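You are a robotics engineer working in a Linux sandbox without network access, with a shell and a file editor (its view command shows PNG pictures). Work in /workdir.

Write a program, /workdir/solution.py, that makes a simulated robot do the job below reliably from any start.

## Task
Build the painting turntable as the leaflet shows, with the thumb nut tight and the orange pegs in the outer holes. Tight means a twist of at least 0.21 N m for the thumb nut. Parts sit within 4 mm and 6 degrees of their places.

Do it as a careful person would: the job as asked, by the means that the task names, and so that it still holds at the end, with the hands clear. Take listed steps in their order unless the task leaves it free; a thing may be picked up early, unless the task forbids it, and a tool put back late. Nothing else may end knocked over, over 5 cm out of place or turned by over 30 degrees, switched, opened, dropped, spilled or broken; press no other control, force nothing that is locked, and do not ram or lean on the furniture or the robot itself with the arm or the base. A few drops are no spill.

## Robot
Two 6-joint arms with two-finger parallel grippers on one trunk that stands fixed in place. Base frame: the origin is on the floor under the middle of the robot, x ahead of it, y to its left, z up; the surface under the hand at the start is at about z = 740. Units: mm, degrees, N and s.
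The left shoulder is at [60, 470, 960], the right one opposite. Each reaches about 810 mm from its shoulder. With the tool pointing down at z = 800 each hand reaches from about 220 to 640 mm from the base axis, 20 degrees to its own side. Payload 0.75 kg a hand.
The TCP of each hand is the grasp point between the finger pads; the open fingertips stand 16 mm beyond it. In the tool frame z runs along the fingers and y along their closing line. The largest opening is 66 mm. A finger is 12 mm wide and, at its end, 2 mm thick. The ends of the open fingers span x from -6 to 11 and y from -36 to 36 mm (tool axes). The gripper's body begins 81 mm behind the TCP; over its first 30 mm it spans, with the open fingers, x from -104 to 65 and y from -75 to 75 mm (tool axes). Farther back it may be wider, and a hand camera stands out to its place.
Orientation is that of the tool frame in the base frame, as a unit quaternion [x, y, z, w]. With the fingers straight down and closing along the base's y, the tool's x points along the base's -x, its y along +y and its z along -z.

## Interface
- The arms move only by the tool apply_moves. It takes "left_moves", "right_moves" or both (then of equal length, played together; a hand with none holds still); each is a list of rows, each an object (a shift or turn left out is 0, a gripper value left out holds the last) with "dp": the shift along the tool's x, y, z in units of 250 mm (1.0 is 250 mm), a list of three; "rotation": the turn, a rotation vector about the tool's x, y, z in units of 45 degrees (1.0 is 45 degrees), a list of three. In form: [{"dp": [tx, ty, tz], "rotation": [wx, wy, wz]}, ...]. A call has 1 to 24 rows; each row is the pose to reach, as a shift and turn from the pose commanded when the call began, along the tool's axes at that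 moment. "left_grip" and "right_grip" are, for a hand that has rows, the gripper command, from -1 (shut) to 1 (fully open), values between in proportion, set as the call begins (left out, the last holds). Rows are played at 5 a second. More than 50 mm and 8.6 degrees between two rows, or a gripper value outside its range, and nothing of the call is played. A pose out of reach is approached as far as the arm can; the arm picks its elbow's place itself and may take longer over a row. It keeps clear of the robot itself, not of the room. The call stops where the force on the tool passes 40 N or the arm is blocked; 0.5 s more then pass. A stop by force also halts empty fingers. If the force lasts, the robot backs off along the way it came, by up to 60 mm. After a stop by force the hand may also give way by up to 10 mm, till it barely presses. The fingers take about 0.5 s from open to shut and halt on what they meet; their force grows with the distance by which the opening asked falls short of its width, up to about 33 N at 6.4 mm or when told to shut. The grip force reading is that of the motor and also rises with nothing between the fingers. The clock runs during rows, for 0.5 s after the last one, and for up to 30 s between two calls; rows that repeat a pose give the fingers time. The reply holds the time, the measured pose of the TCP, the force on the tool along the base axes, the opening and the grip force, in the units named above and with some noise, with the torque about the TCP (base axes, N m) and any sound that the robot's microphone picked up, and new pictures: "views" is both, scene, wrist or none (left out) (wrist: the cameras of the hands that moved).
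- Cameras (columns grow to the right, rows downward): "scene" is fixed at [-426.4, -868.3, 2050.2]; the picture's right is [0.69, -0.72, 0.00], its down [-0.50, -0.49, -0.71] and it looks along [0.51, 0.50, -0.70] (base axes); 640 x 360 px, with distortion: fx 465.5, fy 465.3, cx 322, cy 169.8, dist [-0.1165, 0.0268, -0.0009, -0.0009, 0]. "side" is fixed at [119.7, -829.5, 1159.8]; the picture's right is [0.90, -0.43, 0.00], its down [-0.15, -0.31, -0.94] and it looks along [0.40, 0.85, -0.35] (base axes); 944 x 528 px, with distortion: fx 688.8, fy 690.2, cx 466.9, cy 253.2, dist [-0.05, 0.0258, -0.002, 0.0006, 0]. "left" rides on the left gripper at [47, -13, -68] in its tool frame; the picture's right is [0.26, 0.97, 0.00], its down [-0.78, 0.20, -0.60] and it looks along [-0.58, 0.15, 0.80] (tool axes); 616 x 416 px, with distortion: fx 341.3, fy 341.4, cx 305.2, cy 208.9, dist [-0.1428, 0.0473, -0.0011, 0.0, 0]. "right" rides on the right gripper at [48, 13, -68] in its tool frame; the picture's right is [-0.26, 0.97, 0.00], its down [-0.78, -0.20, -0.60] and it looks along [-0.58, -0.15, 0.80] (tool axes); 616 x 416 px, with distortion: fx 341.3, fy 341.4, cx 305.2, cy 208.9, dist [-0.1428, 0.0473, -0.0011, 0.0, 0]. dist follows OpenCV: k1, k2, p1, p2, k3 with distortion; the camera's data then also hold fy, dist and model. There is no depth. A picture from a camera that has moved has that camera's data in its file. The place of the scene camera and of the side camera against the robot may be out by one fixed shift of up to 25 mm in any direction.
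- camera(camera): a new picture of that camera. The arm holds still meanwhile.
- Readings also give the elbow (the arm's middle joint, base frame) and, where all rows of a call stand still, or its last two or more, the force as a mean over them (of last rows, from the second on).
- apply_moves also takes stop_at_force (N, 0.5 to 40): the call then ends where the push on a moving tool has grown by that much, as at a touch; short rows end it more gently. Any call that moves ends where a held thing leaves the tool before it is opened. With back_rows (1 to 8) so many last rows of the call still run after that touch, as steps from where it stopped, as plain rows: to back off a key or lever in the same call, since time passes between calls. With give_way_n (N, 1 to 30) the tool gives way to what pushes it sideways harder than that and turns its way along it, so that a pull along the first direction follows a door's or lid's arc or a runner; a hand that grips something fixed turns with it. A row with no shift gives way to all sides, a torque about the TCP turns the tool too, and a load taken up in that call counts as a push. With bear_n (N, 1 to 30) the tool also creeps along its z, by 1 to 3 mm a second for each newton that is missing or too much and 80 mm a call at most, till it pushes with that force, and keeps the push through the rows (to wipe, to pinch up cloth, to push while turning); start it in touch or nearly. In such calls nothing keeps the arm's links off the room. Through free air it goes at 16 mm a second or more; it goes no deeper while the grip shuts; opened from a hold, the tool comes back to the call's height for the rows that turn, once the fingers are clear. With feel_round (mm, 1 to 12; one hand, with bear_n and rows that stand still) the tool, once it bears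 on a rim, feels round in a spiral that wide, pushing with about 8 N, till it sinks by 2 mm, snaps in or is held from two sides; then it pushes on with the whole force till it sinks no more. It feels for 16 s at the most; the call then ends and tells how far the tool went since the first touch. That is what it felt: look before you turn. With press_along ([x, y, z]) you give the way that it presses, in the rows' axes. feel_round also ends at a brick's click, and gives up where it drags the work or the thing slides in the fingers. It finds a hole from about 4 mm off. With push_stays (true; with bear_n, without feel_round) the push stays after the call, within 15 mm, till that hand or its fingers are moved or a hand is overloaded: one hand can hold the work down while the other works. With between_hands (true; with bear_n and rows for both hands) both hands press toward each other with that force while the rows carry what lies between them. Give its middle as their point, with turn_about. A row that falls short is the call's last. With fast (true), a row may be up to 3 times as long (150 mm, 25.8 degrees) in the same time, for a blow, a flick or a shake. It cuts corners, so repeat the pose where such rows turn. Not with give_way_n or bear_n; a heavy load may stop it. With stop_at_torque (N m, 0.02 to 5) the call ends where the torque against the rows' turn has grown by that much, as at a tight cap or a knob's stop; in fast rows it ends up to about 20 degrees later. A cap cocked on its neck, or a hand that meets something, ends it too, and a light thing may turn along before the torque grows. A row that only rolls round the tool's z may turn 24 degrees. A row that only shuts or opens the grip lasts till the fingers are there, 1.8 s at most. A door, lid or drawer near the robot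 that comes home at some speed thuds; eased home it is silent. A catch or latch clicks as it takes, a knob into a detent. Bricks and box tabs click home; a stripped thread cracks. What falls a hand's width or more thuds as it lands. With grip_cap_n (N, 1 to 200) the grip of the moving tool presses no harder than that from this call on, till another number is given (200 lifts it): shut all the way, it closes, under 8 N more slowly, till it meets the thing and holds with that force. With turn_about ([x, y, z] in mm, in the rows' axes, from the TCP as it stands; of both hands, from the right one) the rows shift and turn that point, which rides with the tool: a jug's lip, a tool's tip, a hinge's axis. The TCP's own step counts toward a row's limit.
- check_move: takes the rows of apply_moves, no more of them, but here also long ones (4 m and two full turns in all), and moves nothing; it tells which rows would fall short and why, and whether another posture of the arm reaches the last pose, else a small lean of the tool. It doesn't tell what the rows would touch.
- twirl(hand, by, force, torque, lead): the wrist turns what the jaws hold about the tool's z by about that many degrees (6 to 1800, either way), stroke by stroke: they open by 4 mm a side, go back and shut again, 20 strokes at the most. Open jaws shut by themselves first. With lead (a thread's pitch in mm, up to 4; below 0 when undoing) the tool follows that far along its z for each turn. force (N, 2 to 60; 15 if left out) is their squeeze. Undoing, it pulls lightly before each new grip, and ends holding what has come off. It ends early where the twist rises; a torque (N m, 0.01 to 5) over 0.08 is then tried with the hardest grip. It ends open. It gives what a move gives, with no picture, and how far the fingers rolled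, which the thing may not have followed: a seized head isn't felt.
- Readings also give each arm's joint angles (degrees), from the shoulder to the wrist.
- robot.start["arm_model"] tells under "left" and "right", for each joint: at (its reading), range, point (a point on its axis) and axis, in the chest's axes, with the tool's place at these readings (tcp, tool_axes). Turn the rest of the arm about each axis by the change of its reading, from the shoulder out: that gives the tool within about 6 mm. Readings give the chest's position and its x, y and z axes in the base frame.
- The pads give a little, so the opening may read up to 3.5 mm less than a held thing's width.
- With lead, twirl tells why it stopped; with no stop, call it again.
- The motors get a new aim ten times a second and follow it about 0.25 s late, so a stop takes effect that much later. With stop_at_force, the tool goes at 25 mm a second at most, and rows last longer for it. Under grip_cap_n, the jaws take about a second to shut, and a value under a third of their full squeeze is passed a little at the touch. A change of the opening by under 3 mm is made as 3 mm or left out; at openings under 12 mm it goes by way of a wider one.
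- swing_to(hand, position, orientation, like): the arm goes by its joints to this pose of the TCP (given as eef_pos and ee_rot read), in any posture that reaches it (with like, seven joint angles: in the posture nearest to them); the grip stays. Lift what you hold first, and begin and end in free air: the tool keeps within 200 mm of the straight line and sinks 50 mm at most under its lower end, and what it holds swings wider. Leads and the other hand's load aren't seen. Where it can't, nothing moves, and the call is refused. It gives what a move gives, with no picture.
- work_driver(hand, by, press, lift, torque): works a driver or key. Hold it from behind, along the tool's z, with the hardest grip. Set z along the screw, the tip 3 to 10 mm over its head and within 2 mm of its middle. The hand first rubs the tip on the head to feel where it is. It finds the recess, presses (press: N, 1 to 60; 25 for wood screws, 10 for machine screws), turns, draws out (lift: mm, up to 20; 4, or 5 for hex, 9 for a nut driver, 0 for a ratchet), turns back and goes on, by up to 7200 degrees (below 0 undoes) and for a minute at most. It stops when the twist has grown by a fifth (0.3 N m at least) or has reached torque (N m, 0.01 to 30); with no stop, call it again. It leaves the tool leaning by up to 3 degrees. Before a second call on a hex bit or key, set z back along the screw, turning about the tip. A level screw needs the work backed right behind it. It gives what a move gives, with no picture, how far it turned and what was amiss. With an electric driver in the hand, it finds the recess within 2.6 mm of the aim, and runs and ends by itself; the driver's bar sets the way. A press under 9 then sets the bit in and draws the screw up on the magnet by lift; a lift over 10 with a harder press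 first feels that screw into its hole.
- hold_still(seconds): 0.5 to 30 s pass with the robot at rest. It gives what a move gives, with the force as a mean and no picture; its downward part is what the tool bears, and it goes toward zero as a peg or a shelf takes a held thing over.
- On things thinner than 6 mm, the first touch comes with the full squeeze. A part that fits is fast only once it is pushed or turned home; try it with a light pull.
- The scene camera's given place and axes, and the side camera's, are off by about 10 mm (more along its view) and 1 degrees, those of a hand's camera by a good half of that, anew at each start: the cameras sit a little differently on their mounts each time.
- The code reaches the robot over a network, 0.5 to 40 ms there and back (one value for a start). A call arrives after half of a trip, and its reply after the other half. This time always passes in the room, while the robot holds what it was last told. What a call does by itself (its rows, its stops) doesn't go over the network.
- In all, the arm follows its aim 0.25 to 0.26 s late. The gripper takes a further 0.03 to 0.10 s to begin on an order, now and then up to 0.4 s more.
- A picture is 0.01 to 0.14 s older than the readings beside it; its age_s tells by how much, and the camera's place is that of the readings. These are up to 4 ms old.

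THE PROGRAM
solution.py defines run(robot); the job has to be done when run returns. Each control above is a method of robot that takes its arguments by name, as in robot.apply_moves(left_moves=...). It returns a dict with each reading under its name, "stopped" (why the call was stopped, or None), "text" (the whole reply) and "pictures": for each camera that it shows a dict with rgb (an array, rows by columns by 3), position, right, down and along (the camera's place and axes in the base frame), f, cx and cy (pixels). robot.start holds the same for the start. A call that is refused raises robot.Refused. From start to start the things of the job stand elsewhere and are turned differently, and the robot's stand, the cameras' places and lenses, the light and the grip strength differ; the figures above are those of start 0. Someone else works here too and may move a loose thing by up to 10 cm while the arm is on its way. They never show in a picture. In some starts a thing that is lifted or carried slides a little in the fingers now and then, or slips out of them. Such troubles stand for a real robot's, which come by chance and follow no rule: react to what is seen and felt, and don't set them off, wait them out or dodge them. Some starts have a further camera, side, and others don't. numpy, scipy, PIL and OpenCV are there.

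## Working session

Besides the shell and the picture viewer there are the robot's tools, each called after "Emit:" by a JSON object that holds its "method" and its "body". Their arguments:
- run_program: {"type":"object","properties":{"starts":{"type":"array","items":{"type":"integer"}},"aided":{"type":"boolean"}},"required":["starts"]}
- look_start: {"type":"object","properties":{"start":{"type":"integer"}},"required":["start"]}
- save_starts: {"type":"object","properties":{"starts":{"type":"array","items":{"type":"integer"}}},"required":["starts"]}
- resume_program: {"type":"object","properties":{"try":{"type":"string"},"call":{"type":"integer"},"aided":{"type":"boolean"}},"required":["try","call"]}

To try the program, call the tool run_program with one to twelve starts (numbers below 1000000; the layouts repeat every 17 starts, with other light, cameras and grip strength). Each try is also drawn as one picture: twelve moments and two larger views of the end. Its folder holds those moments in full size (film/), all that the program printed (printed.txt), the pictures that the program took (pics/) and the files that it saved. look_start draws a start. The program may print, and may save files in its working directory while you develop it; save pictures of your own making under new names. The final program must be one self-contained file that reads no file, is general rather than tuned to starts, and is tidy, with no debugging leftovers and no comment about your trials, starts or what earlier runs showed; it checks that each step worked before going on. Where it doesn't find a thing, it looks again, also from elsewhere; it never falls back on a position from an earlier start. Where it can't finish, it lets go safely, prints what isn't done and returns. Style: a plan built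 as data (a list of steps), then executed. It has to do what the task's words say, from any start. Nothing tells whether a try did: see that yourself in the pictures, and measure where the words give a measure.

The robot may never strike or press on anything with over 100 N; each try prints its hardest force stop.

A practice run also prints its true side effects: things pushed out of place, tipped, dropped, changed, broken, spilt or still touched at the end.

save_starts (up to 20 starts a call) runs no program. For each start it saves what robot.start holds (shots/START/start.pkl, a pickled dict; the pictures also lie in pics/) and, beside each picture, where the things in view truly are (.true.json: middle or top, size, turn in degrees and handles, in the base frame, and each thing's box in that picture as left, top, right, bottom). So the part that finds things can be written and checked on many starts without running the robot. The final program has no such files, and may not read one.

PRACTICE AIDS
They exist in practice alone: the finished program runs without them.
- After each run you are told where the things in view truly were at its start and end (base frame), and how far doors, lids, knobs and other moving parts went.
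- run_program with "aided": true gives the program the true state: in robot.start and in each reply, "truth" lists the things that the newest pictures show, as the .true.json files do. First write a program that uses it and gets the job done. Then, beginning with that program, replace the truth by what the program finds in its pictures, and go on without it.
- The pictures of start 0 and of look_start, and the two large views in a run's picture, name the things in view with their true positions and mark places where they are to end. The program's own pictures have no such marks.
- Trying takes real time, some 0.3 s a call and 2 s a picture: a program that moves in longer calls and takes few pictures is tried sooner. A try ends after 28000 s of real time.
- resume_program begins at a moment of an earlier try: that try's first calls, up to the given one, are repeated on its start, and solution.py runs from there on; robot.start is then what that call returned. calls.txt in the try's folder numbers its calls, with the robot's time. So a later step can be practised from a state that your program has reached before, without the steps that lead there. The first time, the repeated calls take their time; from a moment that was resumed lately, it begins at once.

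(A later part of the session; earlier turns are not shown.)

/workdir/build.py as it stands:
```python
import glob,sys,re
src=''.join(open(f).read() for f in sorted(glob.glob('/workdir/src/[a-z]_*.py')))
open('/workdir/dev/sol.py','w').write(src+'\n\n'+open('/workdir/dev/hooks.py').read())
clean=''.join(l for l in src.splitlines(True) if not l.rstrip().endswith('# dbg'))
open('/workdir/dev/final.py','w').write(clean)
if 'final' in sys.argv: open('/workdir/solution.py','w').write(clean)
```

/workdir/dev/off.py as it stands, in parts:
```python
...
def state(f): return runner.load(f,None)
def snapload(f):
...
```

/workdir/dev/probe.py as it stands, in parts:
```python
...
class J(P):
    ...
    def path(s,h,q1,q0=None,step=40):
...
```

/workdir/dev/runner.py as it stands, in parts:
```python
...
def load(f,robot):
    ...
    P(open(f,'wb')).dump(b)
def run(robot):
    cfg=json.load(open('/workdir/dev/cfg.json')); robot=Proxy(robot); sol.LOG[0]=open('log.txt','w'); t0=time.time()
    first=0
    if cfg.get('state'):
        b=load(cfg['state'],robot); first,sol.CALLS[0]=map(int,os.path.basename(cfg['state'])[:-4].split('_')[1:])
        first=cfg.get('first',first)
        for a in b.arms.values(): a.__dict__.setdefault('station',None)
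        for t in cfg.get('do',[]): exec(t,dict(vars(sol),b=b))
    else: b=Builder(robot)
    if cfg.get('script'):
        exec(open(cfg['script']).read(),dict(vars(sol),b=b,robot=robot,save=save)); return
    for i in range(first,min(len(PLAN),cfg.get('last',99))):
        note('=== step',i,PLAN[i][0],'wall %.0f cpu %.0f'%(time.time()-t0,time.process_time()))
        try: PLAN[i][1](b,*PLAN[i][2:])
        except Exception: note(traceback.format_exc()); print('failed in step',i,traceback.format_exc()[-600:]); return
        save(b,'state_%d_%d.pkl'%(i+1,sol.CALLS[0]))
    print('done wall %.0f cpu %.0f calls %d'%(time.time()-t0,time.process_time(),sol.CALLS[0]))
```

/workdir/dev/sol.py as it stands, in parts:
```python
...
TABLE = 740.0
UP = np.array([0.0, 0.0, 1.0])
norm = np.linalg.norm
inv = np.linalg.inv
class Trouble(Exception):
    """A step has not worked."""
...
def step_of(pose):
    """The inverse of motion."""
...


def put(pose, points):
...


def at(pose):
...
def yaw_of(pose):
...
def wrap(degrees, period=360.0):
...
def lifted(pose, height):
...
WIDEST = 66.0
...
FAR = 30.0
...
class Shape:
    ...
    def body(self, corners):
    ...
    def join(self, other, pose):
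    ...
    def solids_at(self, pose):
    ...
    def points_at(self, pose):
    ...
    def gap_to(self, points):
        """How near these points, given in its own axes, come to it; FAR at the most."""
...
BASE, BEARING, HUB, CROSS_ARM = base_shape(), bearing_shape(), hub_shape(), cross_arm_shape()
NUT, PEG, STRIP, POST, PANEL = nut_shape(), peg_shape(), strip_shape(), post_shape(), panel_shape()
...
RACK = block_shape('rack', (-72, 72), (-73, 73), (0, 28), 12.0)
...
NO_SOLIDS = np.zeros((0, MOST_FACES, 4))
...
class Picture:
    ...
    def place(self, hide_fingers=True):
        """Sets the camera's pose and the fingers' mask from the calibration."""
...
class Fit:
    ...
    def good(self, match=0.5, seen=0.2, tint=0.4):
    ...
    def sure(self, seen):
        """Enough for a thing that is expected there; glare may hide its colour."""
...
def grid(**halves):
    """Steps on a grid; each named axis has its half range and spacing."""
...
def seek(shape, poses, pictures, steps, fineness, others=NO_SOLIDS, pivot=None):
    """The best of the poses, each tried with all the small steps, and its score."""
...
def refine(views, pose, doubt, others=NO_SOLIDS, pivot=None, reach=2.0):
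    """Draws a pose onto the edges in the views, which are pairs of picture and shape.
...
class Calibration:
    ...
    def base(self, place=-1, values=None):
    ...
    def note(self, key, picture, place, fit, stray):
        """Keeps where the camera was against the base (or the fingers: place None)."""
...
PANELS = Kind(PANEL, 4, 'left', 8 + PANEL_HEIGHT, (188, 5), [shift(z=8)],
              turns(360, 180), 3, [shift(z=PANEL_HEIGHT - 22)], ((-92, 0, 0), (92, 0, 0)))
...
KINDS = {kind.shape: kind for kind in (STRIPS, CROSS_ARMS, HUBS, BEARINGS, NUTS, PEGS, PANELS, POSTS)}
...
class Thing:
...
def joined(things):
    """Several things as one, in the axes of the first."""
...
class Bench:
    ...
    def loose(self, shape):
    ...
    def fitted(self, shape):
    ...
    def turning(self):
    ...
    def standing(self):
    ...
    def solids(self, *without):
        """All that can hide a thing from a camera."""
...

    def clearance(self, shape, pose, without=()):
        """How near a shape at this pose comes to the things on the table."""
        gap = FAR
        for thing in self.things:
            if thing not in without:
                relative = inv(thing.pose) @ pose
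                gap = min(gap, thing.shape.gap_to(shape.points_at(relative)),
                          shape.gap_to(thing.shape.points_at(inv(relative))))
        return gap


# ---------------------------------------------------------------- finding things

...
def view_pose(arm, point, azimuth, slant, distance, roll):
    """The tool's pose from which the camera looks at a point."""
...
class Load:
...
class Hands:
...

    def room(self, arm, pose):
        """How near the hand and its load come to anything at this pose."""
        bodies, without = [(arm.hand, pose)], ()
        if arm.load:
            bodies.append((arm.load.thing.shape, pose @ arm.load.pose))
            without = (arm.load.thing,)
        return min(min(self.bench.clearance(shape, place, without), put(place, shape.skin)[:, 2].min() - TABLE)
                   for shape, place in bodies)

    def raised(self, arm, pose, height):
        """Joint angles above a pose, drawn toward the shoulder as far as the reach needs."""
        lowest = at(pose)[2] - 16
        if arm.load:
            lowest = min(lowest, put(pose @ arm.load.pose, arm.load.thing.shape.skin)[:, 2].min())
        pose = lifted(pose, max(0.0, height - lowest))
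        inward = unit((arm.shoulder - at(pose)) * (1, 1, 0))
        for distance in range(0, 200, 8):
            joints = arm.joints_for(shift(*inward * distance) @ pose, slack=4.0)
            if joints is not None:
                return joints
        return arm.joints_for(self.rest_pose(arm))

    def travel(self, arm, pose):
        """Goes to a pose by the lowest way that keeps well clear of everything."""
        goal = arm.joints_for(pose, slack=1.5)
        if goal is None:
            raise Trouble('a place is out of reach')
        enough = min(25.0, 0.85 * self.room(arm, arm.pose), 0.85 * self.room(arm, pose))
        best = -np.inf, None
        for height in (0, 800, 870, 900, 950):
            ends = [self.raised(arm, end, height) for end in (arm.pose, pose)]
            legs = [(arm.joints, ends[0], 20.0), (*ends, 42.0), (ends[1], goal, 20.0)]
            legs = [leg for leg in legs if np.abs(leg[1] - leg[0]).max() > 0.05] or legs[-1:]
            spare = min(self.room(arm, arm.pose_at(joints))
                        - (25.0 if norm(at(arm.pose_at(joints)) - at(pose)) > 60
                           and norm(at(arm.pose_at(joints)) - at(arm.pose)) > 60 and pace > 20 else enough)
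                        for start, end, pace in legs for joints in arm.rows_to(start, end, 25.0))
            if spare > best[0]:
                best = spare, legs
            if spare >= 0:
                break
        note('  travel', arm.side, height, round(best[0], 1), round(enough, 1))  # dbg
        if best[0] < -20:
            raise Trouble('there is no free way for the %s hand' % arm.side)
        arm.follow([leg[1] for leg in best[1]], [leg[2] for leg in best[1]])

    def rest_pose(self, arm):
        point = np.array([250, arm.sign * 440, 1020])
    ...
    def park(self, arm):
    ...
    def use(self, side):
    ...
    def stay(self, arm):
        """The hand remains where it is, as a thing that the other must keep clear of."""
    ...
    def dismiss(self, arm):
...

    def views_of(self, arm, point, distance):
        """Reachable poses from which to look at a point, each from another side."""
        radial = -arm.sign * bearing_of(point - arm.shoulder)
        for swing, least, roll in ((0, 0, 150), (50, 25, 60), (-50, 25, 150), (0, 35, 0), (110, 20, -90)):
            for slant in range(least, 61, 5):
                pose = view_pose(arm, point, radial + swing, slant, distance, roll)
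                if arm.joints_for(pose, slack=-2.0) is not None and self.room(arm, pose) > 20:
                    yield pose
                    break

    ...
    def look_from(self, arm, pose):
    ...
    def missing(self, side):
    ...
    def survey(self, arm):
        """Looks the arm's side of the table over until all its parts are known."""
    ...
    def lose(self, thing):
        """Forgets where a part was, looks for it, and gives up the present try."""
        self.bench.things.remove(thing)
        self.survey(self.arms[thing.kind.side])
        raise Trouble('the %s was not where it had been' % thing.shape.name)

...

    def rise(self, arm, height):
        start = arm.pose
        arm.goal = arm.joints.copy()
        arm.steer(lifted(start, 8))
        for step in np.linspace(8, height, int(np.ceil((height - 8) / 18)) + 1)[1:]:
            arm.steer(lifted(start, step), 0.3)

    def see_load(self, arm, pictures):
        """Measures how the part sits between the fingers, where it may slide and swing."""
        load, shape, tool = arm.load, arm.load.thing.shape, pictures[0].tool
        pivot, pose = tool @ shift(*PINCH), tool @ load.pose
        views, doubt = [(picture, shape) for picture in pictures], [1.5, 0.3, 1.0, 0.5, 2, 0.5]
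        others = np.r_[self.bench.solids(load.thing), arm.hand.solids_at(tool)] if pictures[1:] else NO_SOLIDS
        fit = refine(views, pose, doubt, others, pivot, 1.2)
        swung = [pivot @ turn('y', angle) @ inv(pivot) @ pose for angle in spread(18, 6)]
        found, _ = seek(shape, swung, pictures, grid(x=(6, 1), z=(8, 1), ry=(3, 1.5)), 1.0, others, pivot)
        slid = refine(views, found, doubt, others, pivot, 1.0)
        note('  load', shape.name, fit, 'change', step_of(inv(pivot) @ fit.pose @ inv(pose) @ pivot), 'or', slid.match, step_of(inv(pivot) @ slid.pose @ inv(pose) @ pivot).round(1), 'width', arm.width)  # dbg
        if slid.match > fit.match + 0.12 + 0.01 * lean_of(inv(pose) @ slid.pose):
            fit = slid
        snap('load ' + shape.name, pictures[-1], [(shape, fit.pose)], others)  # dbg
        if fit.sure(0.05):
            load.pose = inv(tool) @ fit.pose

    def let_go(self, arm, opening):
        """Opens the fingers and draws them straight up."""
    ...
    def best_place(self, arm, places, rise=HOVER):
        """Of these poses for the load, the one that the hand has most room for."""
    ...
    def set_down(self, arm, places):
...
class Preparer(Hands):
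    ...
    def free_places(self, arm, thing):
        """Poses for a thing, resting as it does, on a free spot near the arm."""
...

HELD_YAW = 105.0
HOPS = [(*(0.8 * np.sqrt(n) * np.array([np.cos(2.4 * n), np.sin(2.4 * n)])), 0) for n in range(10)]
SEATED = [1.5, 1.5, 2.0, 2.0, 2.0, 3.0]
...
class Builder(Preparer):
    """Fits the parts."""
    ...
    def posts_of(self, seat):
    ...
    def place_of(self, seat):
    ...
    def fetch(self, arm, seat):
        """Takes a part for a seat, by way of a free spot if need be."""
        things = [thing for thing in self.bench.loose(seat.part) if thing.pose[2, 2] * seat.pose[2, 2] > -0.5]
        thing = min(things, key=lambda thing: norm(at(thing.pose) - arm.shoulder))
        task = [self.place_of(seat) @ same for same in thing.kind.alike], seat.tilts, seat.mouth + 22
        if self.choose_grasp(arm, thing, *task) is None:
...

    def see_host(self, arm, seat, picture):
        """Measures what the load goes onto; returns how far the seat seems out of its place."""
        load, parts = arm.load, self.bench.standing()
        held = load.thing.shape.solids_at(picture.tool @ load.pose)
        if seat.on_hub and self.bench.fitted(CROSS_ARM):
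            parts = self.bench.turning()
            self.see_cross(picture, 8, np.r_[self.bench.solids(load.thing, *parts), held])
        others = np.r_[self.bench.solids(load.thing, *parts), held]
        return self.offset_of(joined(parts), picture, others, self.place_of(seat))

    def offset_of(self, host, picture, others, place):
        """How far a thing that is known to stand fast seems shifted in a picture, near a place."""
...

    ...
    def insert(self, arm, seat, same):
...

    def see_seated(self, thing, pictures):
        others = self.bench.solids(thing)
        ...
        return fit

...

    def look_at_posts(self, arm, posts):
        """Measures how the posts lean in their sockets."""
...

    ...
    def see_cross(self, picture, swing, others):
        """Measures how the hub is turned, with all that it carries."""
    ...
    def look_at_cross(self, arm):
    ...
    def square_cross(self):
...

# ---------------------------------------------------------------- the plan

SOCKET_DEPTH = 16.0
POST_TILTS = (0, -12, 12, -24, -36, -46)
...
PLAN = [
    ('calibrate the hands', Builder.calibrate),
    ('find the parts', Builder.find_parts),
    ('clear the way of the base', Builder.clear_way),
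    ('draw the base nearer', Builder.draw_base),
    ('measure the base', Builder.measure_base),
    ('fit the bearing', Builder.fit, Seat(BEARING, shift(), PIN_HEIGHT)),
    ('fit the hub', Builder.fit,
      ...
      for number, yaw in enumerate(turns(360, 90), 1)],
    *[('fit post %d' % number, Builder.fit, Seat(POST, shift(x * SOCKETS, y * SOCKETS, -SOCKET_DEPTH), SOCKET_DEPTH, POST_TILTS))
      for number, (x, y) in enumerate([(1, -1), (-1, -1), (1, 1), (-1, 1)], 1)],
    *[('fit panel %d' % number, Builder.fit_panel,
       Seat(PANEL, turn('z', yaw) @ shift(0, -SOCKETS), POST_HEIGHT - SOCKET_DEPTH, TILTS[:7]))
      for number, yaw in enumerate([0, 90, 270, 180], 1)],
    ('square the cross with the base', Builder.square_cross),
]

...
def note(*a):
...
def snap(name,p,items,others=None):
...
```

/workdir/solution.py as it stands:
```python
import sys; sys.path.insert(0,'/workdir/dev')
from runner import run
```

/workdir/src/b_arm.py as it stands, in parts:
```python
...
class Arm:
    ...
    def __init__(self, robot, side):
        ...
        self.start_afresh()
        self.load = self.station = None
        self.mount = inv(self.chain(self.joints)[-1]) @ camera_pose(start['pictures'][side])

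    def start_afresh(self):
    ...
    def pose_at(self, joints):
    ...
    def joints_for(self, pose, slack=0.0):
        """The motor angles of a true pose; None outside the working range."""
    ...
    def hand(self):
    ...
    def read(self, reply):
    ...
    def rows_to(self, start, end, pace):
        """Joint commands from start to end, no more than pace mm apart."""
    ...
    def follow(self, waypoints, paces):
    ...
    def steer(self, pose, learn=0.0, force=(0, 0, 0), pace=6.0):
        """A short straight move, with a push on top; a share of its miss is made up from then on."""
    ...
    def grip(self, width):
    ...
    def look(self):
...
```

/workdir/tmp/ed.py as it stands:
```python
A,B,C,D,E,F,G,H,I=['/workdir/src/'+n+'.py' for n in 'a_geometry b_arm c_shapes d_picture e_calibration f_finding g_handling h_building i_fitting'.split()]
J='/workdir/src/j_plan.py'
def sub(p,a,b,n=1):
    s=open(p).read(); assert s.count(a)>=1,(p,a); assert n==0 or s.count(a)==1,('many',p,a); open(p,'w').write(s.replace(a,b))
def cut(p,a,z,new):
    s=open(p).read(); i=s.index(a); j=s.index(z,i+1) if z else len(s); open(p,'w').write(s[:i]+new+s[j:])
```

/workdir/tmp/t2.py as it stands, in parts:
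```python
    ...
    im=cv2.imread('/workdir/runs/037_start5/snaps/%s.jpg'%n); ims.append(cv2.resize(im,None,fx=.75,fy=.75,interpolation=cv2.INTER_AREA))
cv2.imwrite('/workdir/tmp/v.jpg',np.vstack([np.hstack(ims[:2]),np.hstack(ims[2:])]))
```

Emit:
{"method": "resume_program", "body": {"try": "037_start5", "call": 371}}

```text
start 5: the program ran to its end; ended at 800 s after 71 calls; force stops 0; side effects: spin panel is still touched; picture: runs/041_start5/film.png
truly, at the start (base frame, mm): ball bearing middle [398.0, 79.0, 744.0], turned 139.0 degrees; turntable hub middle [290.0, -99.0, 764.0], turned -37.0 degrees; cross arm middle [452.0, -211.0, 746.0], turned -19.0 degrees; cross arm middle [682.0, -297.0, 746.0], turned -15.0 degrees; canvas peg middle [411.0, -319.0, 756.0], turned 104.0 degrees; grooved post middle [458.0, 407.0, 788.0], turned -81.0 degrees; splash panel middle [471.0, 308.0, 788.0], turned 11.0 degrees; canvas peg middle [418.0, -372.0, 756.0], turned -11.0 degrees; grooved post middle [624.0, 318.0, 788.0], turned -72.0 degrees; splash panel middle [478.0, 273.0, 788.0], turned 11.0 degrees; canvas peg middle [549.0, -140.0, 756.0], turned -7.0 degrees; grooved post middle [659.0, 256.0, 788.0], turned -86.0 degrees; splash panel middle [485.0, 237.0, 788.0], turned 11.0 degrees; canvas peg middle [637.0, -160.0, 756.0], turned -155.0 degrees; grooved post middle [654.0, 420.0, 788.0], turned -106.0 degrees; splash panel middle [491.0, 202.0, 788.0], turned 11.0 degrees
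truly, at the end (base frame, mm): ball bearing middle [271.0, -176.0, 744.0], turned 4.0 degrees; turntable hub middle [321.0, -300.0, 764.0], turned -59.0 degrees; cross arm middle [452.0, -211.0, 746.0], turned -19.0 degrees; cross arm middle [682.0, -297.0, 746.0], turned -15.0 degrees; canvas peg middle [411.0, -319.0, 756.0], turned 104.0 degrees; grooved post middle [424.0, -62.0, 800.0], turned -5.0 degrees; splash panel middle [325.0, -54.0, 808.0], turned 175.0 degrees; canvas peg middle [418.0, -372.0, 756.0], turned -11.0 degrees; grooved post middle [225.0, -46.0, 800.0], turned 175.0 degrees; splash panel middle [432.0, 36.0, 808.0], turned -94.0 degrees; canvas peg middle [549.0, -140.0, 756.0], turned -7.0 degrees; grooved post middle [241.0, 153.0, 800.0], turned 85.0 degrees; splash panel middle [483.0, 241.0, 825.0], turned 11.0 degrees; canvas peg middle [637.0, -160.0, 756.0], turned -155.0 degrees; grooved post middle [440.0, 138.0, 800.0], turned 175.0 degrees; splash panel middle [490.0, 205.0, 788.0], turned 11.0 degrees
failed in step 23   ~~~~~~~~^^^^^^
  File "/workdir/dev/sol.py", line 1806, in fit
    self.insert(arm, seat, inv(self.place_of(seat)) @ place)
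    ~~~~~~~~~~~^^^^^^^^^^^^^^^^^^^^^^^^^^^^^^^^^^^^^^^^^^^^^
  File "/workdir/dev/sol.py", line 1783, in insert
    self.travel(arm, lifted(self.place_of(seat) @ same @ inv(arm.load.pose), seat.mouth + 20))
    ~~~~~~~~~~~^^^^^^^^^^^^^^^^^^^^^^^^^^^^^^^^^^^^^^^^^^^^^^^^^^^^^^^^^^^^^^^^^^^^^^^^^^^^^^^
  File "/workdir/dev/sol.py", line 1291, in travel
    raise Trouble('there is no free way for the %s hand' % arm.side)
sol.Trouble: there is no free way for the left hand
```

```bash
cd /workdir && grep -v '      \. \|travel' runs/041_start5/log.txt | cut -c1-200
```

```text
 371 === step 22 fit panel 2 wall 0 cpu 1
 372   lag right [-1.7  1.8  0.9]
 374   lag left [ 0.1  2.4 -0.5]
 375   host base [(332.3 44.6 768.5 y-4.3 l0.1) m0.99 s0.30 t1.00] change [ 0.51 -0.8   0.13 -0.01  0.08  0.15]
 375   post [(438.9 137.7 752.2 y-4.2 l0.3) m0.88 s1.00 t1.00] top [99.5 99.7 80. ]
 376   lag left [-1.7  1.4 -3.9]
 377   host base [(331.2 44.5 768.3 y-4.4 l0.0) m1.00 s0.22 t1.00] change [-0.38 -1.14  0.02  0.02  0.01 -0.01]
 377   post [(423.5 -61.7 751.9 y-4.3 l0.2) m0.82 s1.00 t1.00] top [ 100.1 -100.3   79.7]
 378   lag left [-0.6  2.4  1.4]
 380   lag right [-2.4  0.6  0.1]
 381   watch 30 62 [(333.2 44.6 768.3 y-4.4 l0.1) m0.96 s0.47 t1.00] [-0.91 -1.7  -0.01  0.05 -0.12 -0.01]
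 381   grasp panel (477.5 271.0 749.6 y10.2 l0.0) tool (477.2 270.9 824.6 y-169.8 l168.0) cost 6.53 opening 25
 383   lag left [-1.1  2.9 -0.9]
 384   see panel [(480.1 272.0 749.0 y10.9 l0.0) m0.96 s0.62 t0.13] moved [ 2.6  1.  -0.6]
 387   see panel [(477.0 271.4 749.0 y10.9 l0.0) m0.94 s0.61 t0.09] moved [-3.1 -0.6 -0. ]
 390   shut 1.80 29.10 error [ 0.33 -1.04 -0.29  0.19  0.    0.29]
 394   load panel [(477.4 275.2 787.1 y11.5 l0.7) m0.87 s0.12 t0.17] change [-0.07  0.09 -0.16  0.07 -0.57 -0.07] or 0.87 [ 4.2 -0.1 -2.6  0.1 -3.1  0.1] width 1.80
 396   lag left [-0.2  1.7  0.4]
 397   host joined [(330.9 43.6 768.3 y-4.4 l0.0) m0.97 s0.06 t1.00] change [-0.61 -2.17  0.11  0.   -0.02 -0.04]
 398   load panel [(428.5 38.4 869.0 y-94.5 l0.7) m0.85 s0.85 t0.88] change [ 0.38  0.13  0.48  0.06  0.35 -0.13] or 0.77 [ 0.4  0.  -0.8  0.1 -0.4 -0.3] width 1.80
 400   above [[0.1, -0.3, 86.4], [0.2, -0.3, 85.6]]
 403   load panel [(430.5 35.5 839.3 y-94.2 l0.3) m0.90 s0.82 t0.87] change [-0.2   0.04  0.3  -0.01 -0.07  0.09] or 0.90 [-0.2  0.   0.3 -0.  -0.1  0.1] width 1.80
 403   entered to 71.34 of 80.00 (0.1 0.1 70.9 y0.1 l0.3) [ 0.7  -0.98  1.21]
 414   load panel [(433.3 35.9 767.1 y-94.1 l0.3) m0.93 s0.27 t0.90] change [-0.06  0.24  0.06  0.26  0.64  0.33] or 0.94 [ 0.3  0.1 -0.4  0.2  0.9  0.3] width 2.10
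 414   lowered to -0.87 aim -7.96 (-0.6 2.9 -1.2 y0.2 l0.3) [ 0.54 -0.43 12.34]
 420 fitted panel [(431.1 32.3 768.3 y85.6 l0.9) m0.95 s0.50 t0.55] off [-5.4 -0.5  0.1  0.   0.9 -0.2]
 420 === step 23 fit panel 3 wall 55 cpu 9
 421   lag right [-2.2  1.6  2.5]
 422   lag left [2.7 0.3 9.5]
 423   host base [(332.4 46.2 768.0 y-4.3 l0.0) m0.97 s0.26 t1.00] change [ 0.54  0.26 -0.12  0.02  0.02  0.15]
 423   post [(239.5 153.0 752.1 y-4.2 l0.4) m0.71 s1.00 t1.00] top [-99.9  99.3  79.9]
 424   lag left [-1.1  2.1 -6.7]
 425   host base [(331.2 46.2 768.2 y-4.3 l0.0) m1.00 s0.15 t1.00] change [-0.2   0.38 -0.   -0.   -0.    0.08]
 425   post [(224.1 -46.4 752.0 y-5.0 l0.3) m0.63 s1.00 t1.00] top [ -99.9 -100.4   79.8]
 426   lag left [-0.5 -1.5  1.2]
 428   lag right [-2.   0.7 -0.2]
 429   watch 135 62 [(331.8 47.2 768.7 y-4.5 l0.2) m0.95 s0.54 t1.00] [-1.65  0.17  0.5   0.02  0.21 -0.07]
 429   grasp panel (483.5 236.9 746.0 y10.8 l0.0) tool (485.8 237.3 819.8 y-169.2 l180.0) cost 5.08 opening 25
 431   lag left [-1.5  1.2 -4.8]
 432   see panel [(486.3 238.4 746.1 y10.9 l0.0) m0.90 s0.64 t0.08] moved [2.8 1.5 0.1]
 435   see panel [(484.4 238.0 747.2 y11.0 l0.0) m0.89 s0.64 t0.05] moved [-1.8 -0.4  1.2]
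 438   shut 1.80 29.40 error [-0.22 -0.18  0.2  -0.06 -0.04 -0.24]
 442   load panel [(483.0 239.8 784.5 y10.5 l0.5) m0.98 s0.11 t0.00] change [-0.01  0.23 -0.41  0.14  0.17  0.1 ] or 0.98 [ 1.   0.1 -1.   0.1  0.8 -0.1] width 1.80
 442 Traceback (most recent call last):
  File "/workdir/dev/runner.py", line 43, in run
    try: PLAN[i][1](b,*PLAN[i][2:])
         ~~~~~~~~~~^^^^^^^^^^^^^^^^
  File "/workdir/dev/sol.py", line 1817, in fit_panel
    self.fit(seat)
    ~~~~~~~~^^^^^^
  File "/workdir/dev/sol.py", line 1806, in fit
    self.insert(arm, seat, inv(self.place_of(seat)) @ place)
    ~~~~~~~~~~~^^^^^^^^^^^^^^^^^^^^^^^^^^^^^^^^^^^^^^^^^^^^^
  File "/workdir/dev/sol.py", line 1783, in insert
    ~~~~~~~~~~~^^^^^^^^^^^^^^^^^^^^^^^^^^^^^^^^^^^^^^^^^^^^^^^^^^^^^^^^^^^^^^^^^^^^^^^^^^^^^^^
    raise Trouble('there is no free way for the %s hand' % arm.side)
sol.Trouble: there is no free way for the left hand
```

```bash
cd /workdir && grep travel runs/041_start5/log.txt | tail -4; cat > tmp/t1.py <<'E'
import sys; sys.path.insert(0,'/workdir/dev')
from off import *
b=state('/workdir/runs/041_start5/state_23_420.pkl')
L,R=b.arms['left'],b.arms['right']
seat=PLAN[23][2]; place=b.place_of(seat); thing=min(b.bench.loose(PANEL),key=lambda t:norm(at(t.pose)-L.shoulder))
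R.joints=R.joints_for(view_pose(R, at(place) + UP * 195, 135, 62, 260, 0)); b.stay(R)
p,it,_=snapload('/workdir/runs/041_start5/snaps/0442_load_panel.pkl')
L.joints=p.joints; L.width=1.8; L.load=Load(thing,inv(p.tool)@it[0][1],1.8)
pl,_=b.best_place(L,[place@s for s in PANELS.alike],102); pose=lifted(pl@inv(L.load.pose),100)
print(L.joints,L.joints_for(pose))
for h in (870,900,950):
    ends=[b.raised(L,e,h) for e in (L.pose,pose)]
    for a,c in ((L.joints,ends[0]),ends,(ends[1],L.joints_for(pose))):
        print(h,[(at(L.pose_at(j)).round().tolist(),round(b.room(L,L.pose_at(j)))) for j in L.rows_to(a,c,25)[::3]])
E
python3 tmp/t1.py
```

```text
 430   travel left 0 5.00 25.00
 442   travel left 950 -31.80 13.30
    self.travel(arm, lifted(self.place_of(seat) @ same @ inv(arm.load.pose), seat.mouth + 20))
  File "/workdir/dev/sol.py", line 1291, in travel
[-28.8   32.63  82.     1.64  65.4  -38.55] [-68.2   20.8   84.69   1.76  73.89  26.84]
870 [([487.0, 239.0, 879.0], 30), ([486.0, 240.0, 944.0], 30)]
870 [([475.0, 224.0, 944.0], 30), ([438.0, 179.0, 944.0], 23), ([396.0, 139.0, 944.0], 22), ([350.0, 105.0, 944.0], 19), ([301.0, 78.0, 944.0], -6), ([249.0, 57.0, 944.0], 22)]
870 [([232.0, 51.0, 942.0], 20)]
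900 [([488.0, 239.0, 881.0], 30), ([488.0, 239.0, 951.0], 30)]
900 [([475.0, 224.0, 974.0], 30), ([438.0, 179.0, 975.0], 30), ([396.0, 139.0, 974.0], 30), ([350.0, 105.0, 974.0], 10), ([301.0, 78.0, 974.0], -6), ([249.0, 57.0, 974.0], 26)]
900 [([232.0, 51.0, 958.0], 24)]
950 [([490.0, 238.0, 881.0], 30), ([494.0, 236.0, 952.0], 30), ([486.0, 240.0, 1024.0], 30)]
950 [([475.0, 224.0, 1024.0], 30), ([438.0, 179.0, 1025.0], 30), ([396.0, 139.0, 1025.0], 30), ([350.0, 105.0, 1024.0], 10), ([301.0, 78.0, 1024.0], -6), ([249.0, 57.0, 1024.0], 1)]
950 [([232.0, 49.0, 1003.0], 23), ([232.0, 51.0, 942.0], 20)]
```

```bash
cd /workdir && python3 - <<'E'
import sys; sys.path.insert(0,'/workdir/tmp')
from ed import *
# other hand as obstacle
cut(F,"    def clearance(","# ---------------------------------------------------------------- finding things",'''    def clearance(self, shape, pose, without=(), further=()):
        """How near a shape at this pose comes to the things on the table."""
        gap = FAR
        for thing in [*self.things, *further]:
            if thing not in without:
                relative = inv(thing.pose) @ pose
                gap = min(gap, thing.shape.gap_to(shape.points_at(relative)),
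                          shape.gap_to(thing.shape.points_at(inv(relative))))
        return gap


''')
cut(G,"    def room(","    def raised(",'''    def bodies(self, arm, pose):
        """The hand and its load at a pose."""
        loads = [Thing(arm.load.thing.shape, pose @ arm.load.pose)] if arm.load else []
        return [Thing(arm.hand, pose)] + loads

    def hiding(self, arm, *without):
        """All that can hide the given things from a camera while this arm is at work."""
        held = [arm.load.thing] if arm.load else []
        bodies = self.bodies(arm, arm.pose)[:1 if set(held) & set(without) else 2]
        return np.vstack([self.bench.solids(*held, *without)] + [body.shape.solids_at(body.pose) for body in bodies])

    def room(self, arm, pose):
        """How near the hand and its load come to anything at this pose."""
        other, without = self.other(arm), (arm.load.thing,) if arm.load else ()
        further = self.bodies(other, other.pose)
        return min(min(self.bench.clearance(body.shape, body.pose, without, further),
                       put(body.pose, body.shape.skin)[:, 2].min() - TABLE) for body in self.bodies(arm, pose))

''')
sub(G,"others = np.r_[self.bench.solids(load.thing), arm.hand.solids_at(tool)] if pictures[1:] else NO_SOLIDS","others = self.hiding(arm, load.thing) if pictures[1:] else NO_SOLIDS")
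sub(G,"""        arm.follow([leg[1] for leg in best[1]], [leg[2] for leg in best[1]])
""","""        arm.follow([leg[1] for leg in best[1]], [leg[2] for leg in best[1]])
        arm.free_height = at(pose)[2]
""")
sub(B,"""        self.load = self.station = None
""","""        self.load = self.station = None
        self.free_height = TABLE
""")
cut(G,"    def rise(","    def see_load(",'''    def rise(self, arm, height):
        """Goes straight up, as far as the arm reaches."""
        start = arm.pose
        arm.goal = arm.joints.copy()
        for number, step in enumerate(np.linspace(8, height, max(0, int(np.ceil((height - 8) / 18))) + 1)):
            if arm.joints_for(lifted(start, step), slack=1.5) is not None:
                arm.steer(lifted(start, step), 0.3 if number else 0.0)

''')
cut(I,"    def see_host(","    def offset_of(",'''    def see_host(self, arm, seat, picture):
        """Measures what the load goes onto; returns how far the seat seems out of its place."""
        parts = self.bench.standing()
        if seat.on_hub and self.bench.fitted(CROSS_ARM):
            parts = self.bench.turning()
            self.see_cross(picture, 8, self.hiding(arm, *parts))
        return self.offset_of(joined(parts), picture, self.hiding(arm, *parts), self.place_of(seat))

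''')
sub(I,"""seat.mouth + 20))
        for hop in HOPS:
            place =""","""seat.mouth + 20))
        if seat.part is PANEL:
            self.start_watch(arm, self.place_of(seat))
        for hop in HOPS:
            place =""")
cut(I,"    def see_seated(","    def look_at_posts(",'''    def seems_seated(self, thing, pictures):
        others = self.bench.solids(thing)
        pose, _ = seek(thing.shape, [thing.pose], pictures, grid(x=(2, 1), y=(2, 1)), 1.0, others)
        fit = refine([(picture, thing.shape) for picture in pictures], pose, SEATED, others, reach=1.5)
        off = step_of(inv(thing.pose) @ fit.pose)
        note('fitted', thing.shape.name, fit, 'off', off.round(1))  # dbg
        snap('fitted ' + thing.shape.name, pictures[-1], [(thing.shape, fit.pose)], others)  # dbg
        return fit.sure(0.1) and np.abs(off[1:3]).max() < 3.5 and norm(off[3:5]) < 5

    def check_seated(self, arm, thing):
        """Looks at a part that has been let go, from further sides if it does not seem right."""
        if not self.seems_seated(thing, [arm.look()]):
            views = self.views_of(arm, thing.middle, 190)
            if not any(self.seems_seated(thing, [self.look_from(arm, pose)]) for pose in views):
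                self.lose(thing)

    def fit(self, seat):
        kind = KINDS[seat.part]
        arm = self.use(kind.side)
        if seat.on_hub:
            self.look_at_cross(arm)
        if seat.part is PANEL:
            self.look_at_posts(arm, self.posts_of(seat))
        self.fetch(arm, seat)
        thing = arm.load.thing
        place, opening = self.best_place(arm, [self.place_of(seat) @ same for same in kind.alike], seat.mouth + 22)
        self.insert(arm, seat, inv(self.place_of(seat)) @ place)
        self.watch = None
        self.let_go(arm, opening)
        thing.pose, thing.fitted = self.place_of(seat), True
        self.check_seated(arm, thing)

    # -- the panels

    def start_watch(self, holder, place):
        """A hand's camera sees little of the panel that it holds, so the other one watches."""
        arm, frame = self.other(holder), joined(self.bench.standing())
        arm.grip(WIDEST)
        azimuths = sorted(range(30, 136, 5), key=lambda azimuth: abs(wrap(azimuth - 90 - yaw_of(place), 180)))
        views = (view_pose(arm, at(place) + UP * 195, azimuth, slant, distance, 0)
                 for azimuth in azimuths for distance, slant in ((260, 62), (290, 62), (270, 55)))
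        pose = next((pose for pose in views if at(pose)[0] > 250 and self.suits(arm, pose)), None)
        if pose is None:
            raise Trouble('there is no view of the panel')
        picture, others = self.look_from(arm, pose), self.hiding(holder, *self.bench.standing())
        fit = refine([(picture, frame.shape)], frame.pose, [2, 2, 2, 0.4, 0.4, 0.4], others, place, 2.5)
        note('  watch', pose, fit, step_of(inv(place) @ fit.pose @ inv(frame.pose) @ place))  # dbg
        snap('watch', picture, [(frame.shape, fit.pose)], others)  # dbg
        self.watch = frame.pose @ inv(fit.pose) if fit.good(seen=0.1) else np.eye(4)

''')
sub(G,'''    def views_of(''','''    def suits(self, arm, pose):
        return arm.joints_for(pose, slack=-2.0) is not None and self.room(arm, pose) > 20

    def views_of(''')
sub(G,"if arm.joints_for(pose, slack=-2.0) is not None and self.room(arm, pose) > 20:\n                    yield","if self.suits(arm, pose):\n                    yield")
sub(I,"""        thing = min(things, key""","""        if not things:
            raise Trouble('no %s is found' % seat.part.name)
        thing = min(things, key""")
sub(G,"""        self.bench.things.remove(thing)
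        self.survey(self.arms[thing.kind.side])
        raise""","""        self.bench.things.remove(thing)
        raise""")
sub(G,'"""Forgets where a part was, looks for it, and gives up the present try."""','"""Forgets where a part was and gives up the present try."""')
s=open(I).read(); i=s.index("\n\n# ---------------------------------------------------------------- the plan")
plan=s[i:]; open(I,'w').write(s[:i]+'''
    # -- checking the whole, and troubles

    def inspect(self):
        """Looks the finished turntable over."""
        self.square_cross()
        arm = self.use('right')
        unseen = [thing for shape in (NUT, PEG, POST, PANEL) for thing in self.bench.fitted(shape)]
        for distance in (300, 240):
            for pose in self.views_of(arm, put(self.bench.base.pose, UP * 50), distance):
                picture = self.look_from(arm, pose)
                unseen = [thing for thing in unseen if not self.seems_seated(thing, [picture])]
                if not unseen:
                    return
        raise Trouble('not seen in place: ' + ', '.join(thing.shape.name for thing in unseen))

    def free_hand(self, arm):
        """Backs off and sets down what the hand still holds."""
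        if arm.load:
            arm.grip(0)
            if arm.width < 0.5 * arm.load.width:
                self.bench.things.remove(arm.load.thing)
                arm.load = None
        if not arm.load:
            arm.grip(arm.width + 14)
        self.rise(arm, arm.free_height - at(arm.pose)[2])
        if arm.load:
            thing = arm.load.thing
            self.park(self.other(arm))
            self.see_load(arm, [arm.look()])
            self.set_down(arm, [thing.pose @ same for same in PANELS.alike] if thing.shape is PANEL
                          else self.free_places(arm, thing))

    def recover(self):
        self.watch = None
        for arm in self.arms.values():
            if not arm.station:
                self.free_hand(arm)
        for side in self.arms:
            if self.bench.loose(RACK) and self.missing(side):
                self.survey(self.use(side))

    def carry_out(self, step):
        """Tries a step until it has worked; False if it never does."""
        name, action, *details = step
        for attempt in range(TRIES):
            try:
                if attempt:
                    self.recover()
                action(self, *details)
                return True
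            except (Trouble, self.robot.Refused) as trouble:
                print('Trouble in the step "%s": %s' % (name, trouble))
                note('TROUBLE', name, trouble, __import__('traceback').format_exc(limit=-4))  # dbg
        return False

    def stand_clear(self):
        for arm in self.arms.values():
            self.dismiss(arm)
        for action, arm in itertools.product((self.free_hand, self.park), self.arms.values()):
            try:
                action(arm)
            except (Trouble, self.robot.Refused) as trouble:
                print('The %s hand is not clear: %s' % (arm.side, trouble))
''')
plan=plan.replace("Builder.fit_panel","Builder.fit").replace("    ('square the cross with the base', Builder.square_cross),\n","    ('look the turntable over', Builder.inspect),\n")
plan=plan.replace("    *[('fit post %d'","    ('square the cross with the base', Builder.square_cross),\n    *[('fit post %d'")
plan+='''

def run(robot):
    builder = Builder(robot)
    done = len(list(itertools.takewhile(builder.carry_out, PLAN)))
    builder.stand_clear()
    if done < len(PLAN):
        print('Not done: ' + '; '.join(step[0] for step in PLAN[done:]))
    else:
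        print('The turntable is built.')
'''
open(J,'w').write(plan)
sub(I,"HELD_YAW = 105.0\n","TRIES = 5\nHELD_YAW = 105.0\n")
sub('dev/runner.py',"""        try: PLAN[i][1](b,*PLAN[i][2:])
        except Exception: note(traceback.format_exc()); print('failed in step',i,traceback.format_exc()[-600:]); return
""","""        try:
            if not b.carry_out(PLAN[i]): print('failed in step',i); b.stand_clear(); return
        except Exception: note(traceback.format_exc()); print('crashed in step',i,traceback.format_exc()[-400:]); return
""")
sub('dev/runner.py',"    print('done wall","    if not cfg.get('last'): b.stand_clear()\n    print('done wall")
sub('dev/runner.py',"a.__dict__.setdefault('station',None)","a.__dict__.setdefault('station',None); a.__dict__.setdefault('free_height',740)")
sub('dev/runner.py',"    for i in range(first","    sol.TRIES=cfg.get('tries',sol.TRIES)\n    for i in range(first")
E
python3 build.py; cat src/j_plan.py | head -40;  cat > dev/cfg.json <<'E'
{"state":"/workdir/runs/041_start5/state_23_420.pkl","first":24,"last":26,"tries":2}
E
```

```text
# ---------------------------------------------------------------- the plan

SOCKET_DEPTH = 16.0
POST_TILTS = (0, -12, 12, -24, -36, -46)
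CROSS_TOP = HUB_BODY + ARM_HEIGHT
STUD = HUB_HEIGHT - HUB_BODY
PLAN = [
    ('calibrate the hands', Builder.calibrate),
    ('find the parts', Builder.find_parts),
    ('clear the way of the base', Builder.clear_way),
    ('draw the base nearer', Builder.draw_base),
    ('measure the base', Builder.measure_base),
    ('fit the bearing', Builder.fit, Seat(BEARING, shift(), PIN_HEIGHT)),
    ('fit the hub', Builder.fit,
     Seat(HUB, shift(z=BEARING_HEIGHT) @ turn('z', HELD_YAW - WORK_YAW), PIN_HEIGHT - BEARING_HEIGHT)),
    ('fit the lower cross arm', Builder.fit, Seat(CROSS_ARM, shift(z=HUB_BODY), STUD)),
    ('fit the upper cross arm', Builder.fit, Seat(CROSS_ARM, shift(z=HUB_BODY) @ turn('z', 90) @ FLIPPED, STUD - 6)),
    ('hold the cross', Builder.hold_cross),
    ('start the thumb nut', Builder.start_nut, Seat(NUT, shift(z=CROSS_TOP), STUD - ARM_HEIGHT, (0,))),
    ('tighten the thumb nut', Builder.tighten_nut),
    ('let go of the cross', Builder.free_cross),
    *[('fit peg %d' % number, Builder.fit, Seat(PEG, yaw @ shift(OUTER_HOLE, 0, CROSS_TOP - PEG_PIN), PEG_PIN))
      for number, yaw in enumerate(turns(360, 90), 1)],
    ('square the cross with the base', Builder.square_cross),
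    *[('fit post %d' % number, Builder.fit, Seat(POST, shift(x * SOCKETS, y * SOCKETS, -SOCKET_DEPTH), SOCKET_DEPTH, POST_TILTS))
      for number, (x, y) in enumerate([(1, -1), (-1, -1), (1, 1), (-1, 1)], 1)],
    *[('fit panel %d' % number, Builder.fit,
       Seat(PANEL, turn('z', yaw) @ shift(0, -SOCKETS), POST_HEIGHT - SOCKET_DEPTH, TILTS[:7]))
      for number, yaw in enumerate([0, 90, 270, 180], 1)],
    ('look the turntable over', Builder.inspect),
]


def run(robot):
    builder = Builder(robot)
    done = len(list(itertools.takewhile(builder.carry_out, PLAN)))
    builder.stand_clear()
    if done < len(PLAN):
```

Emit:
{"method": "resume_program", "body": {"try": "041_start5", "call": 420}}

```text
start 5: the program ran to its end; ended at 951 s after 124 calls; force stops 0; side effects: none; picture: runs/042_start5/film.png
truly, at the start (base frame, mm): ball bearing middle [398.0, 79.0, 744.0], turned 139.0 degrees; turntable hub middle [290.0, -99.0, 764.0], turned -37.0 degrees; cross arm middle [452.0, -211.0, 746.0], turned -19.0 degrees; cross arm middle [682.0, -297.0, 746.0], turned -15.0 degrees; canvas peg middle [411.0, -319.0, 756.0], turned 104.0 degrees; grooved post middle [458.0, 407.0, 788.0], turned -81.0 degrees; splash panel middle [471.0, 308.0, 788.0], turned 11.0 degrees; canvas peg middle [418.0, -372.0, 756.0], turned -11.0 degrees; grooved post middle [624.0, 318.0, 788.0], turned -72.0 degrees; splash panel middle [478.0, 273.0, 788.0], turned 11.0 degrees; canvas peg middle [549.0, -140.0, 756.0], turned -7.0 degrees; grooved post middle [659.0, 256.0, 788.0], turned -86.0 degrees; splash panel middle [485.0, 237.0, 788.0], turned 11.0 degrees; canvas peg middle [637.0, -160.0, 756.0], turned -155.0 degrees; grooved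 post middle [654.0, 420.0, 788.0], turned -106.0 degrees; splash panel middle [491.0, 202.0, 788.0], turned 11.0 degrees
truly, at the end (base frame, mm): ball bearing middle [271.0, -176.0, 744.0], turned 4.0 degrees; turntable hub middle [321.0, -300.0, 764.0], turned -59.0 degrees; cross arm middle [452.0, -211.0, 746.0], turned -19.0 degrees; cross arm middle [682.0, -297.0, 746.0], turned -15.0 degrees; canvas peg middle [411.0, -319.0, 756.0], turned 104.0 degrees; grooved post middle [424.0, -62.0, 800.0], turned -5.0 degrees; splash panel middle [326.0, -54.0, 808.0], turned 175.0 degrees; canvas peg middle [418.0, -372.0, 756.0], turned -11.0 degrees; grooved post middle [225.0, -46.0, 800.0], turned 175.0 degrees; splash panel middle [432.0, 36.0, 808.0], turned -94.0 degrees; canvas peg middle [549.0, -140.0, 756.0], turned -7.0 degrees; grooved post middle [241.0, 153.0, 800.0], turned 86.0 degrees; splash panel middle [233.0, 52.0, 808.0], turned -95.0 degrees; canvas peg middle [637.0, -160.0, 756.0], turned -155.0 degrees; grooved post middle [440.0, 138.0, 800.0], turned 175.0 degrees; splash panel middle [341.0, 146.0, 808.0], turned -4.0 degrees
Trouble in the step "fit panel 3": the panel was not where it had been
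done wall 114 cpu 13 calls 544
```

```bash
cd /workdir && grep -v '      \. \|travel\| lag ' runs/042_start5/log.txt | cut -c1-200
```

```text
 420 === step 24 fit panel 3 wall 0 cpu 1
 423   host base [(331.8 46.2 768.0 y-4.4 l0.0) m0.96 s0.27 t1.00] change [ 0.22  0.54 -0.1   0.03  0.01  0.01]
 423   post [(239.5 153.0 752.1 y-4.6 l0.4) m0.74 s1.00 t1.00] top [-99.8  99.3  79.9]
 425   host base [(331.5 46.3 768.2 y-4.3 l0.0) m1.00 s0.15 t1.00] change [ 0.09  0.45 -0.01 -0.    0.    0.08]
 425   post [(224.1 -46.4 752.0 y-4.9 l0.3) m0.64 s1.00 t1.00] top [ -99.9 -100.5   79.8]
 425   grasp panel (483.5 236.9 746.0 y10.8 l0.0) tool (485.8 237.3 819.8 y-169.2 l180.0) cost 4.95 opening 25
 428   see panel [(487.7 238.5 746.0 y11.0 l0.0) m0.87 s0.64 t0.07] moved [ 4.2  1.6 -0. ]
 431   see panel [(484.9 238.5 746.4 y10.9 l0.0) m0.57 s0.63 t0.15] moved [-2.8  0.1  0.5]
 431 TROUBLE fit panel 3 the panel was not where it had been Traceback (most recent call last):
  File "/workdir/dev/sol.py", line 1831, in fit
    self.fetch(arm, seat)
    ~~~~~~~~~~^^^^^^^^^^^
  File "/workdir/dev/sol.py", line 1731, in fetch
    self.take(arm, thing, *task)
    ~~~~~~~~~^^^^^^^^^^^^^^^^^^^
  File "/workdir/dev/sol.py", line 1455, in take
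    self.lose(thing)
    ~~~~~~~~~^^^^^^^
  File "/workdir/dev/sol.py", line 1434, in lose
    raise Trouble('the %s was not where it had been' % thing.shape.name)
sol.Trouble: the panel was not where it had been

 447   find panel [(483.4 237.4 749.9 y10.5 l0.0) m0.87 s0.76 t0.41]
 449   host base [(331.9 46.0 768.0 y-4.4 l0.0) m0.97 s0.30 t1.00] change [ 0.31  0.26 -0.12  0.03  0.02  0.04]
 449   post [(239.5 153.0 752.0 y-4.3 l0.4) m0.65 s1.00 t1.00] top [-99.7  99.3  79.8]
 451   host base [(331.0 45.9 768.0 y-4.3 l0.0) m1.00 s0.29 t1.00] change [-0.44  0.08 -0.12 -0.    0.03  0.08]
 451   post [(224.1 -46.4 751.9 y-5.3 l0.2) m0.55 s1.00 t1.00] top [ -99.7 -100.3   79.7]
 451   grasp panel (483.4 237.4 749.9 y10.5 l0.0) tool (485.8 237.8 823.7 y-169.5 l180.0) cost 4.35 opening 25
 454   see panel [(484.9 237.8 749.6 y11.0 l0.0) m0.89 s0.62 t0.08] moved [ 1.5  0.4 -0.4]
 457   see panel [(485.5 237.9 749.0 y11.0 l0.0) m0.90 s0.63 t0.05] moved [ 0.5  0.2 -0.6]
 460   shut 1.80 29.50 error [ 0.45  0.15 -0.1   0.4  -0.    0.19]
 464   load panel [(484.1 239.6 785.6 y10.8 l0.7) m0.98 s0.11 t0.00] change [-0.    0.04  0.11  0.06 -0.32  0.02] or 0.98 [-0.   0.   0.1  0.1 -0.3  0. ] width 1.80
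 469   watch (341.6 -58.9 1037.2 y-28.7 l154.4) [(331.6 46.7 768.5 y-4.6 l0.2) m0.97 s0.54 t1.00] [-1.34 -0.03  0.21  0.07  0.19 -0.17]
 470   host joined [(331.2 45.0 768.0 y-4.4 l0.0) m0.96 s0.04 t1.00] change [-0.3  -0.59 -0.15  0.01  0.03 -0.01]
 471   load panel [(233.4 56.5 864.7 y-94.8 l1.4) m0.87 s0.87 t0.96] change [ 1.79 -0.11 -0.88  0.02  0.25  0.2 ] or 0.83 [ 2.1 -0.1 -1.   0.   0.1  0. ] width 1.80
 476   above [[-0.4, -0.5, 85.7], [0.5, -0.5, 86.1]]
 479   load panel [(232.3 51.9 839.1 y-94.2 l0.2) m0.88 s0.68 t0.97] change [ 0.16 -0.1   0.22 -0.15 -0.02 -0.08] or 0.90 [ 0.2 -0.1  0.2 -0.1 -0.  -0.1] width 1.80
 479   entered to 71.25 of 80.00 (0.2 0.5 71.1 y0.3 l0.2) [-0.05 -0.48  1.67]
 490   load panel [(234.7 51.4 767.7 y-94.7 l0.4) m0.77 s0.27 t0.93] change [-0.03  0.1  -0.74  0.13  0.67  0.24] or 0.45 [-3.2 -0.1 -3.9  0.2 -0.4 -0. ] width 2.10
 490   lowered to 0.21 aim -7.97 (0.7 3.1 -0.4 y-0.3 l0.4) [-1.45  3.11 17.45]
 496 fitted panel [(231.9 50.6 767.4 y-94.4 l0.1) m1.00 s0.44 t0.41] off [ 2.2  0.1 -0.8 -0.  -0.1  0. ]
 496 === step 25 fit panel 4 wall 70 cpu 9
 500   host base [(331.6 44.8 768.3 y-4.4 l0.0) m0.99 s0.28 t1.00] change [ 0.02 -0.78  0.02 -0.01  0.02  0.04]
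 500   post [(438.9 137.7 752.1 y-4.6 l0.2) m0.82 s1.00 t1.00] top [99.7 99.8 79.9]
 502   host base [(332.1 46.2 768.0 y-4.3 l0.0) m0.95 s0.27 t1.00] change [ 0.4   0.4  -0.13  0.05  0.    0.1 ]
 502   post [(239.5 153.0 751.9 y-4.3 l0.4) m0.89 s1.00 t1.00] top [-100.1   99.3   79.7]
 502   grasp panel (490.6 200.5 750.6 y10.1 l0.0) tool (492.9 200.9 824.4 y-169.9 l180.0) cost 2.89 opening 25
 505   see panel [(488.4 202.4 750.3 y10.9 l0.0) m0.89 s0.63 t0.19] moved [-2.2  1.9 -0.3]
 508   see panel [(491.0 203.0 749.4 y11.0 l0.0) m0.94 s0.64 t0.11] moved [ 2.6  0.6 -0.9]
 511   shut 1.80 29.50 error [-0.16  0.06  1.04  0.06  0.12 -0.16]
 515   load panel [(490.4 204.9 785.9 y10.7 l0.6) m0.87 s0.11 t0.00] change [-0.   -0.06  0.29 -0.03 -0.4  -0.01] or 0.87 [-0.   0.   1.  -0.   0.9 -0.1] width 1.80
 519   watch (323.8 -10.8 1037.2 y-78.7 l154.4) [(333.0 45.5 768.8 y-4.4 l0.1) m0.92 s0.36 t1.00] [-1.55  0.    0.73 -0.06 -0.02 -0.04]
 520   host joined [(332.0 45.2 768.4 y-4.4 l0.0) m0.33 s0.03 t1.00] change [ 0.44 -0.48  0.1  -0.04 -0.02  0.01]
 521   load panel [(338.4 143.7 868.0 y-4.3 l0.6) m0.84 s0.76 t0.86] change [ 0.85 -0.09 -0.8  -0.17  0.29 -0.09] or 0.80 [ 2.2 -0.1 -0.8 -0.2  0.3 -0.1] width 1.80
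 524   above [[0.4, 0.0, 85.4], [0.4, -0.2, 86.2]]
 527   load panel [(339.4 145.5 839.5 y-4.4 l0.5) m0.81 s0.77 t0.87] change [-0.12  0.03 -0.09 -0.28 -0.17  0.1 ] or 0.83 [-0.1 -0.  -0.1 -0.2 -0.1  0.1] width 1.80
 527   entered to 71.81 of 80.00 (0.4 0.6 71.3 y-0.1 l0.5) [ 0.34 -0.73  1.77]
 538   load panel [(340.4 145.2 768.6 y-4.3 l0.7) m0.74 s0.49 t0.88] change [-0.49  0.26  0.1  -0.81  0.52  0.13] or 0.74 [-0.6  0.3  0.1 -0.8  0.5  0.1] width 2.10
 538   lowered to 0.44 aim -7.90 (1.4 0.4 0.4 y-0.1 l0.7) [-2.68  1.69 17.72]
 544 fitted panel [(338.0 144.8 767.1 y175.7 l0.6) m0.97 s0.44 t0.36] off [ 1.   0.2 -1.1 -0.  -0.6  0. ]
```

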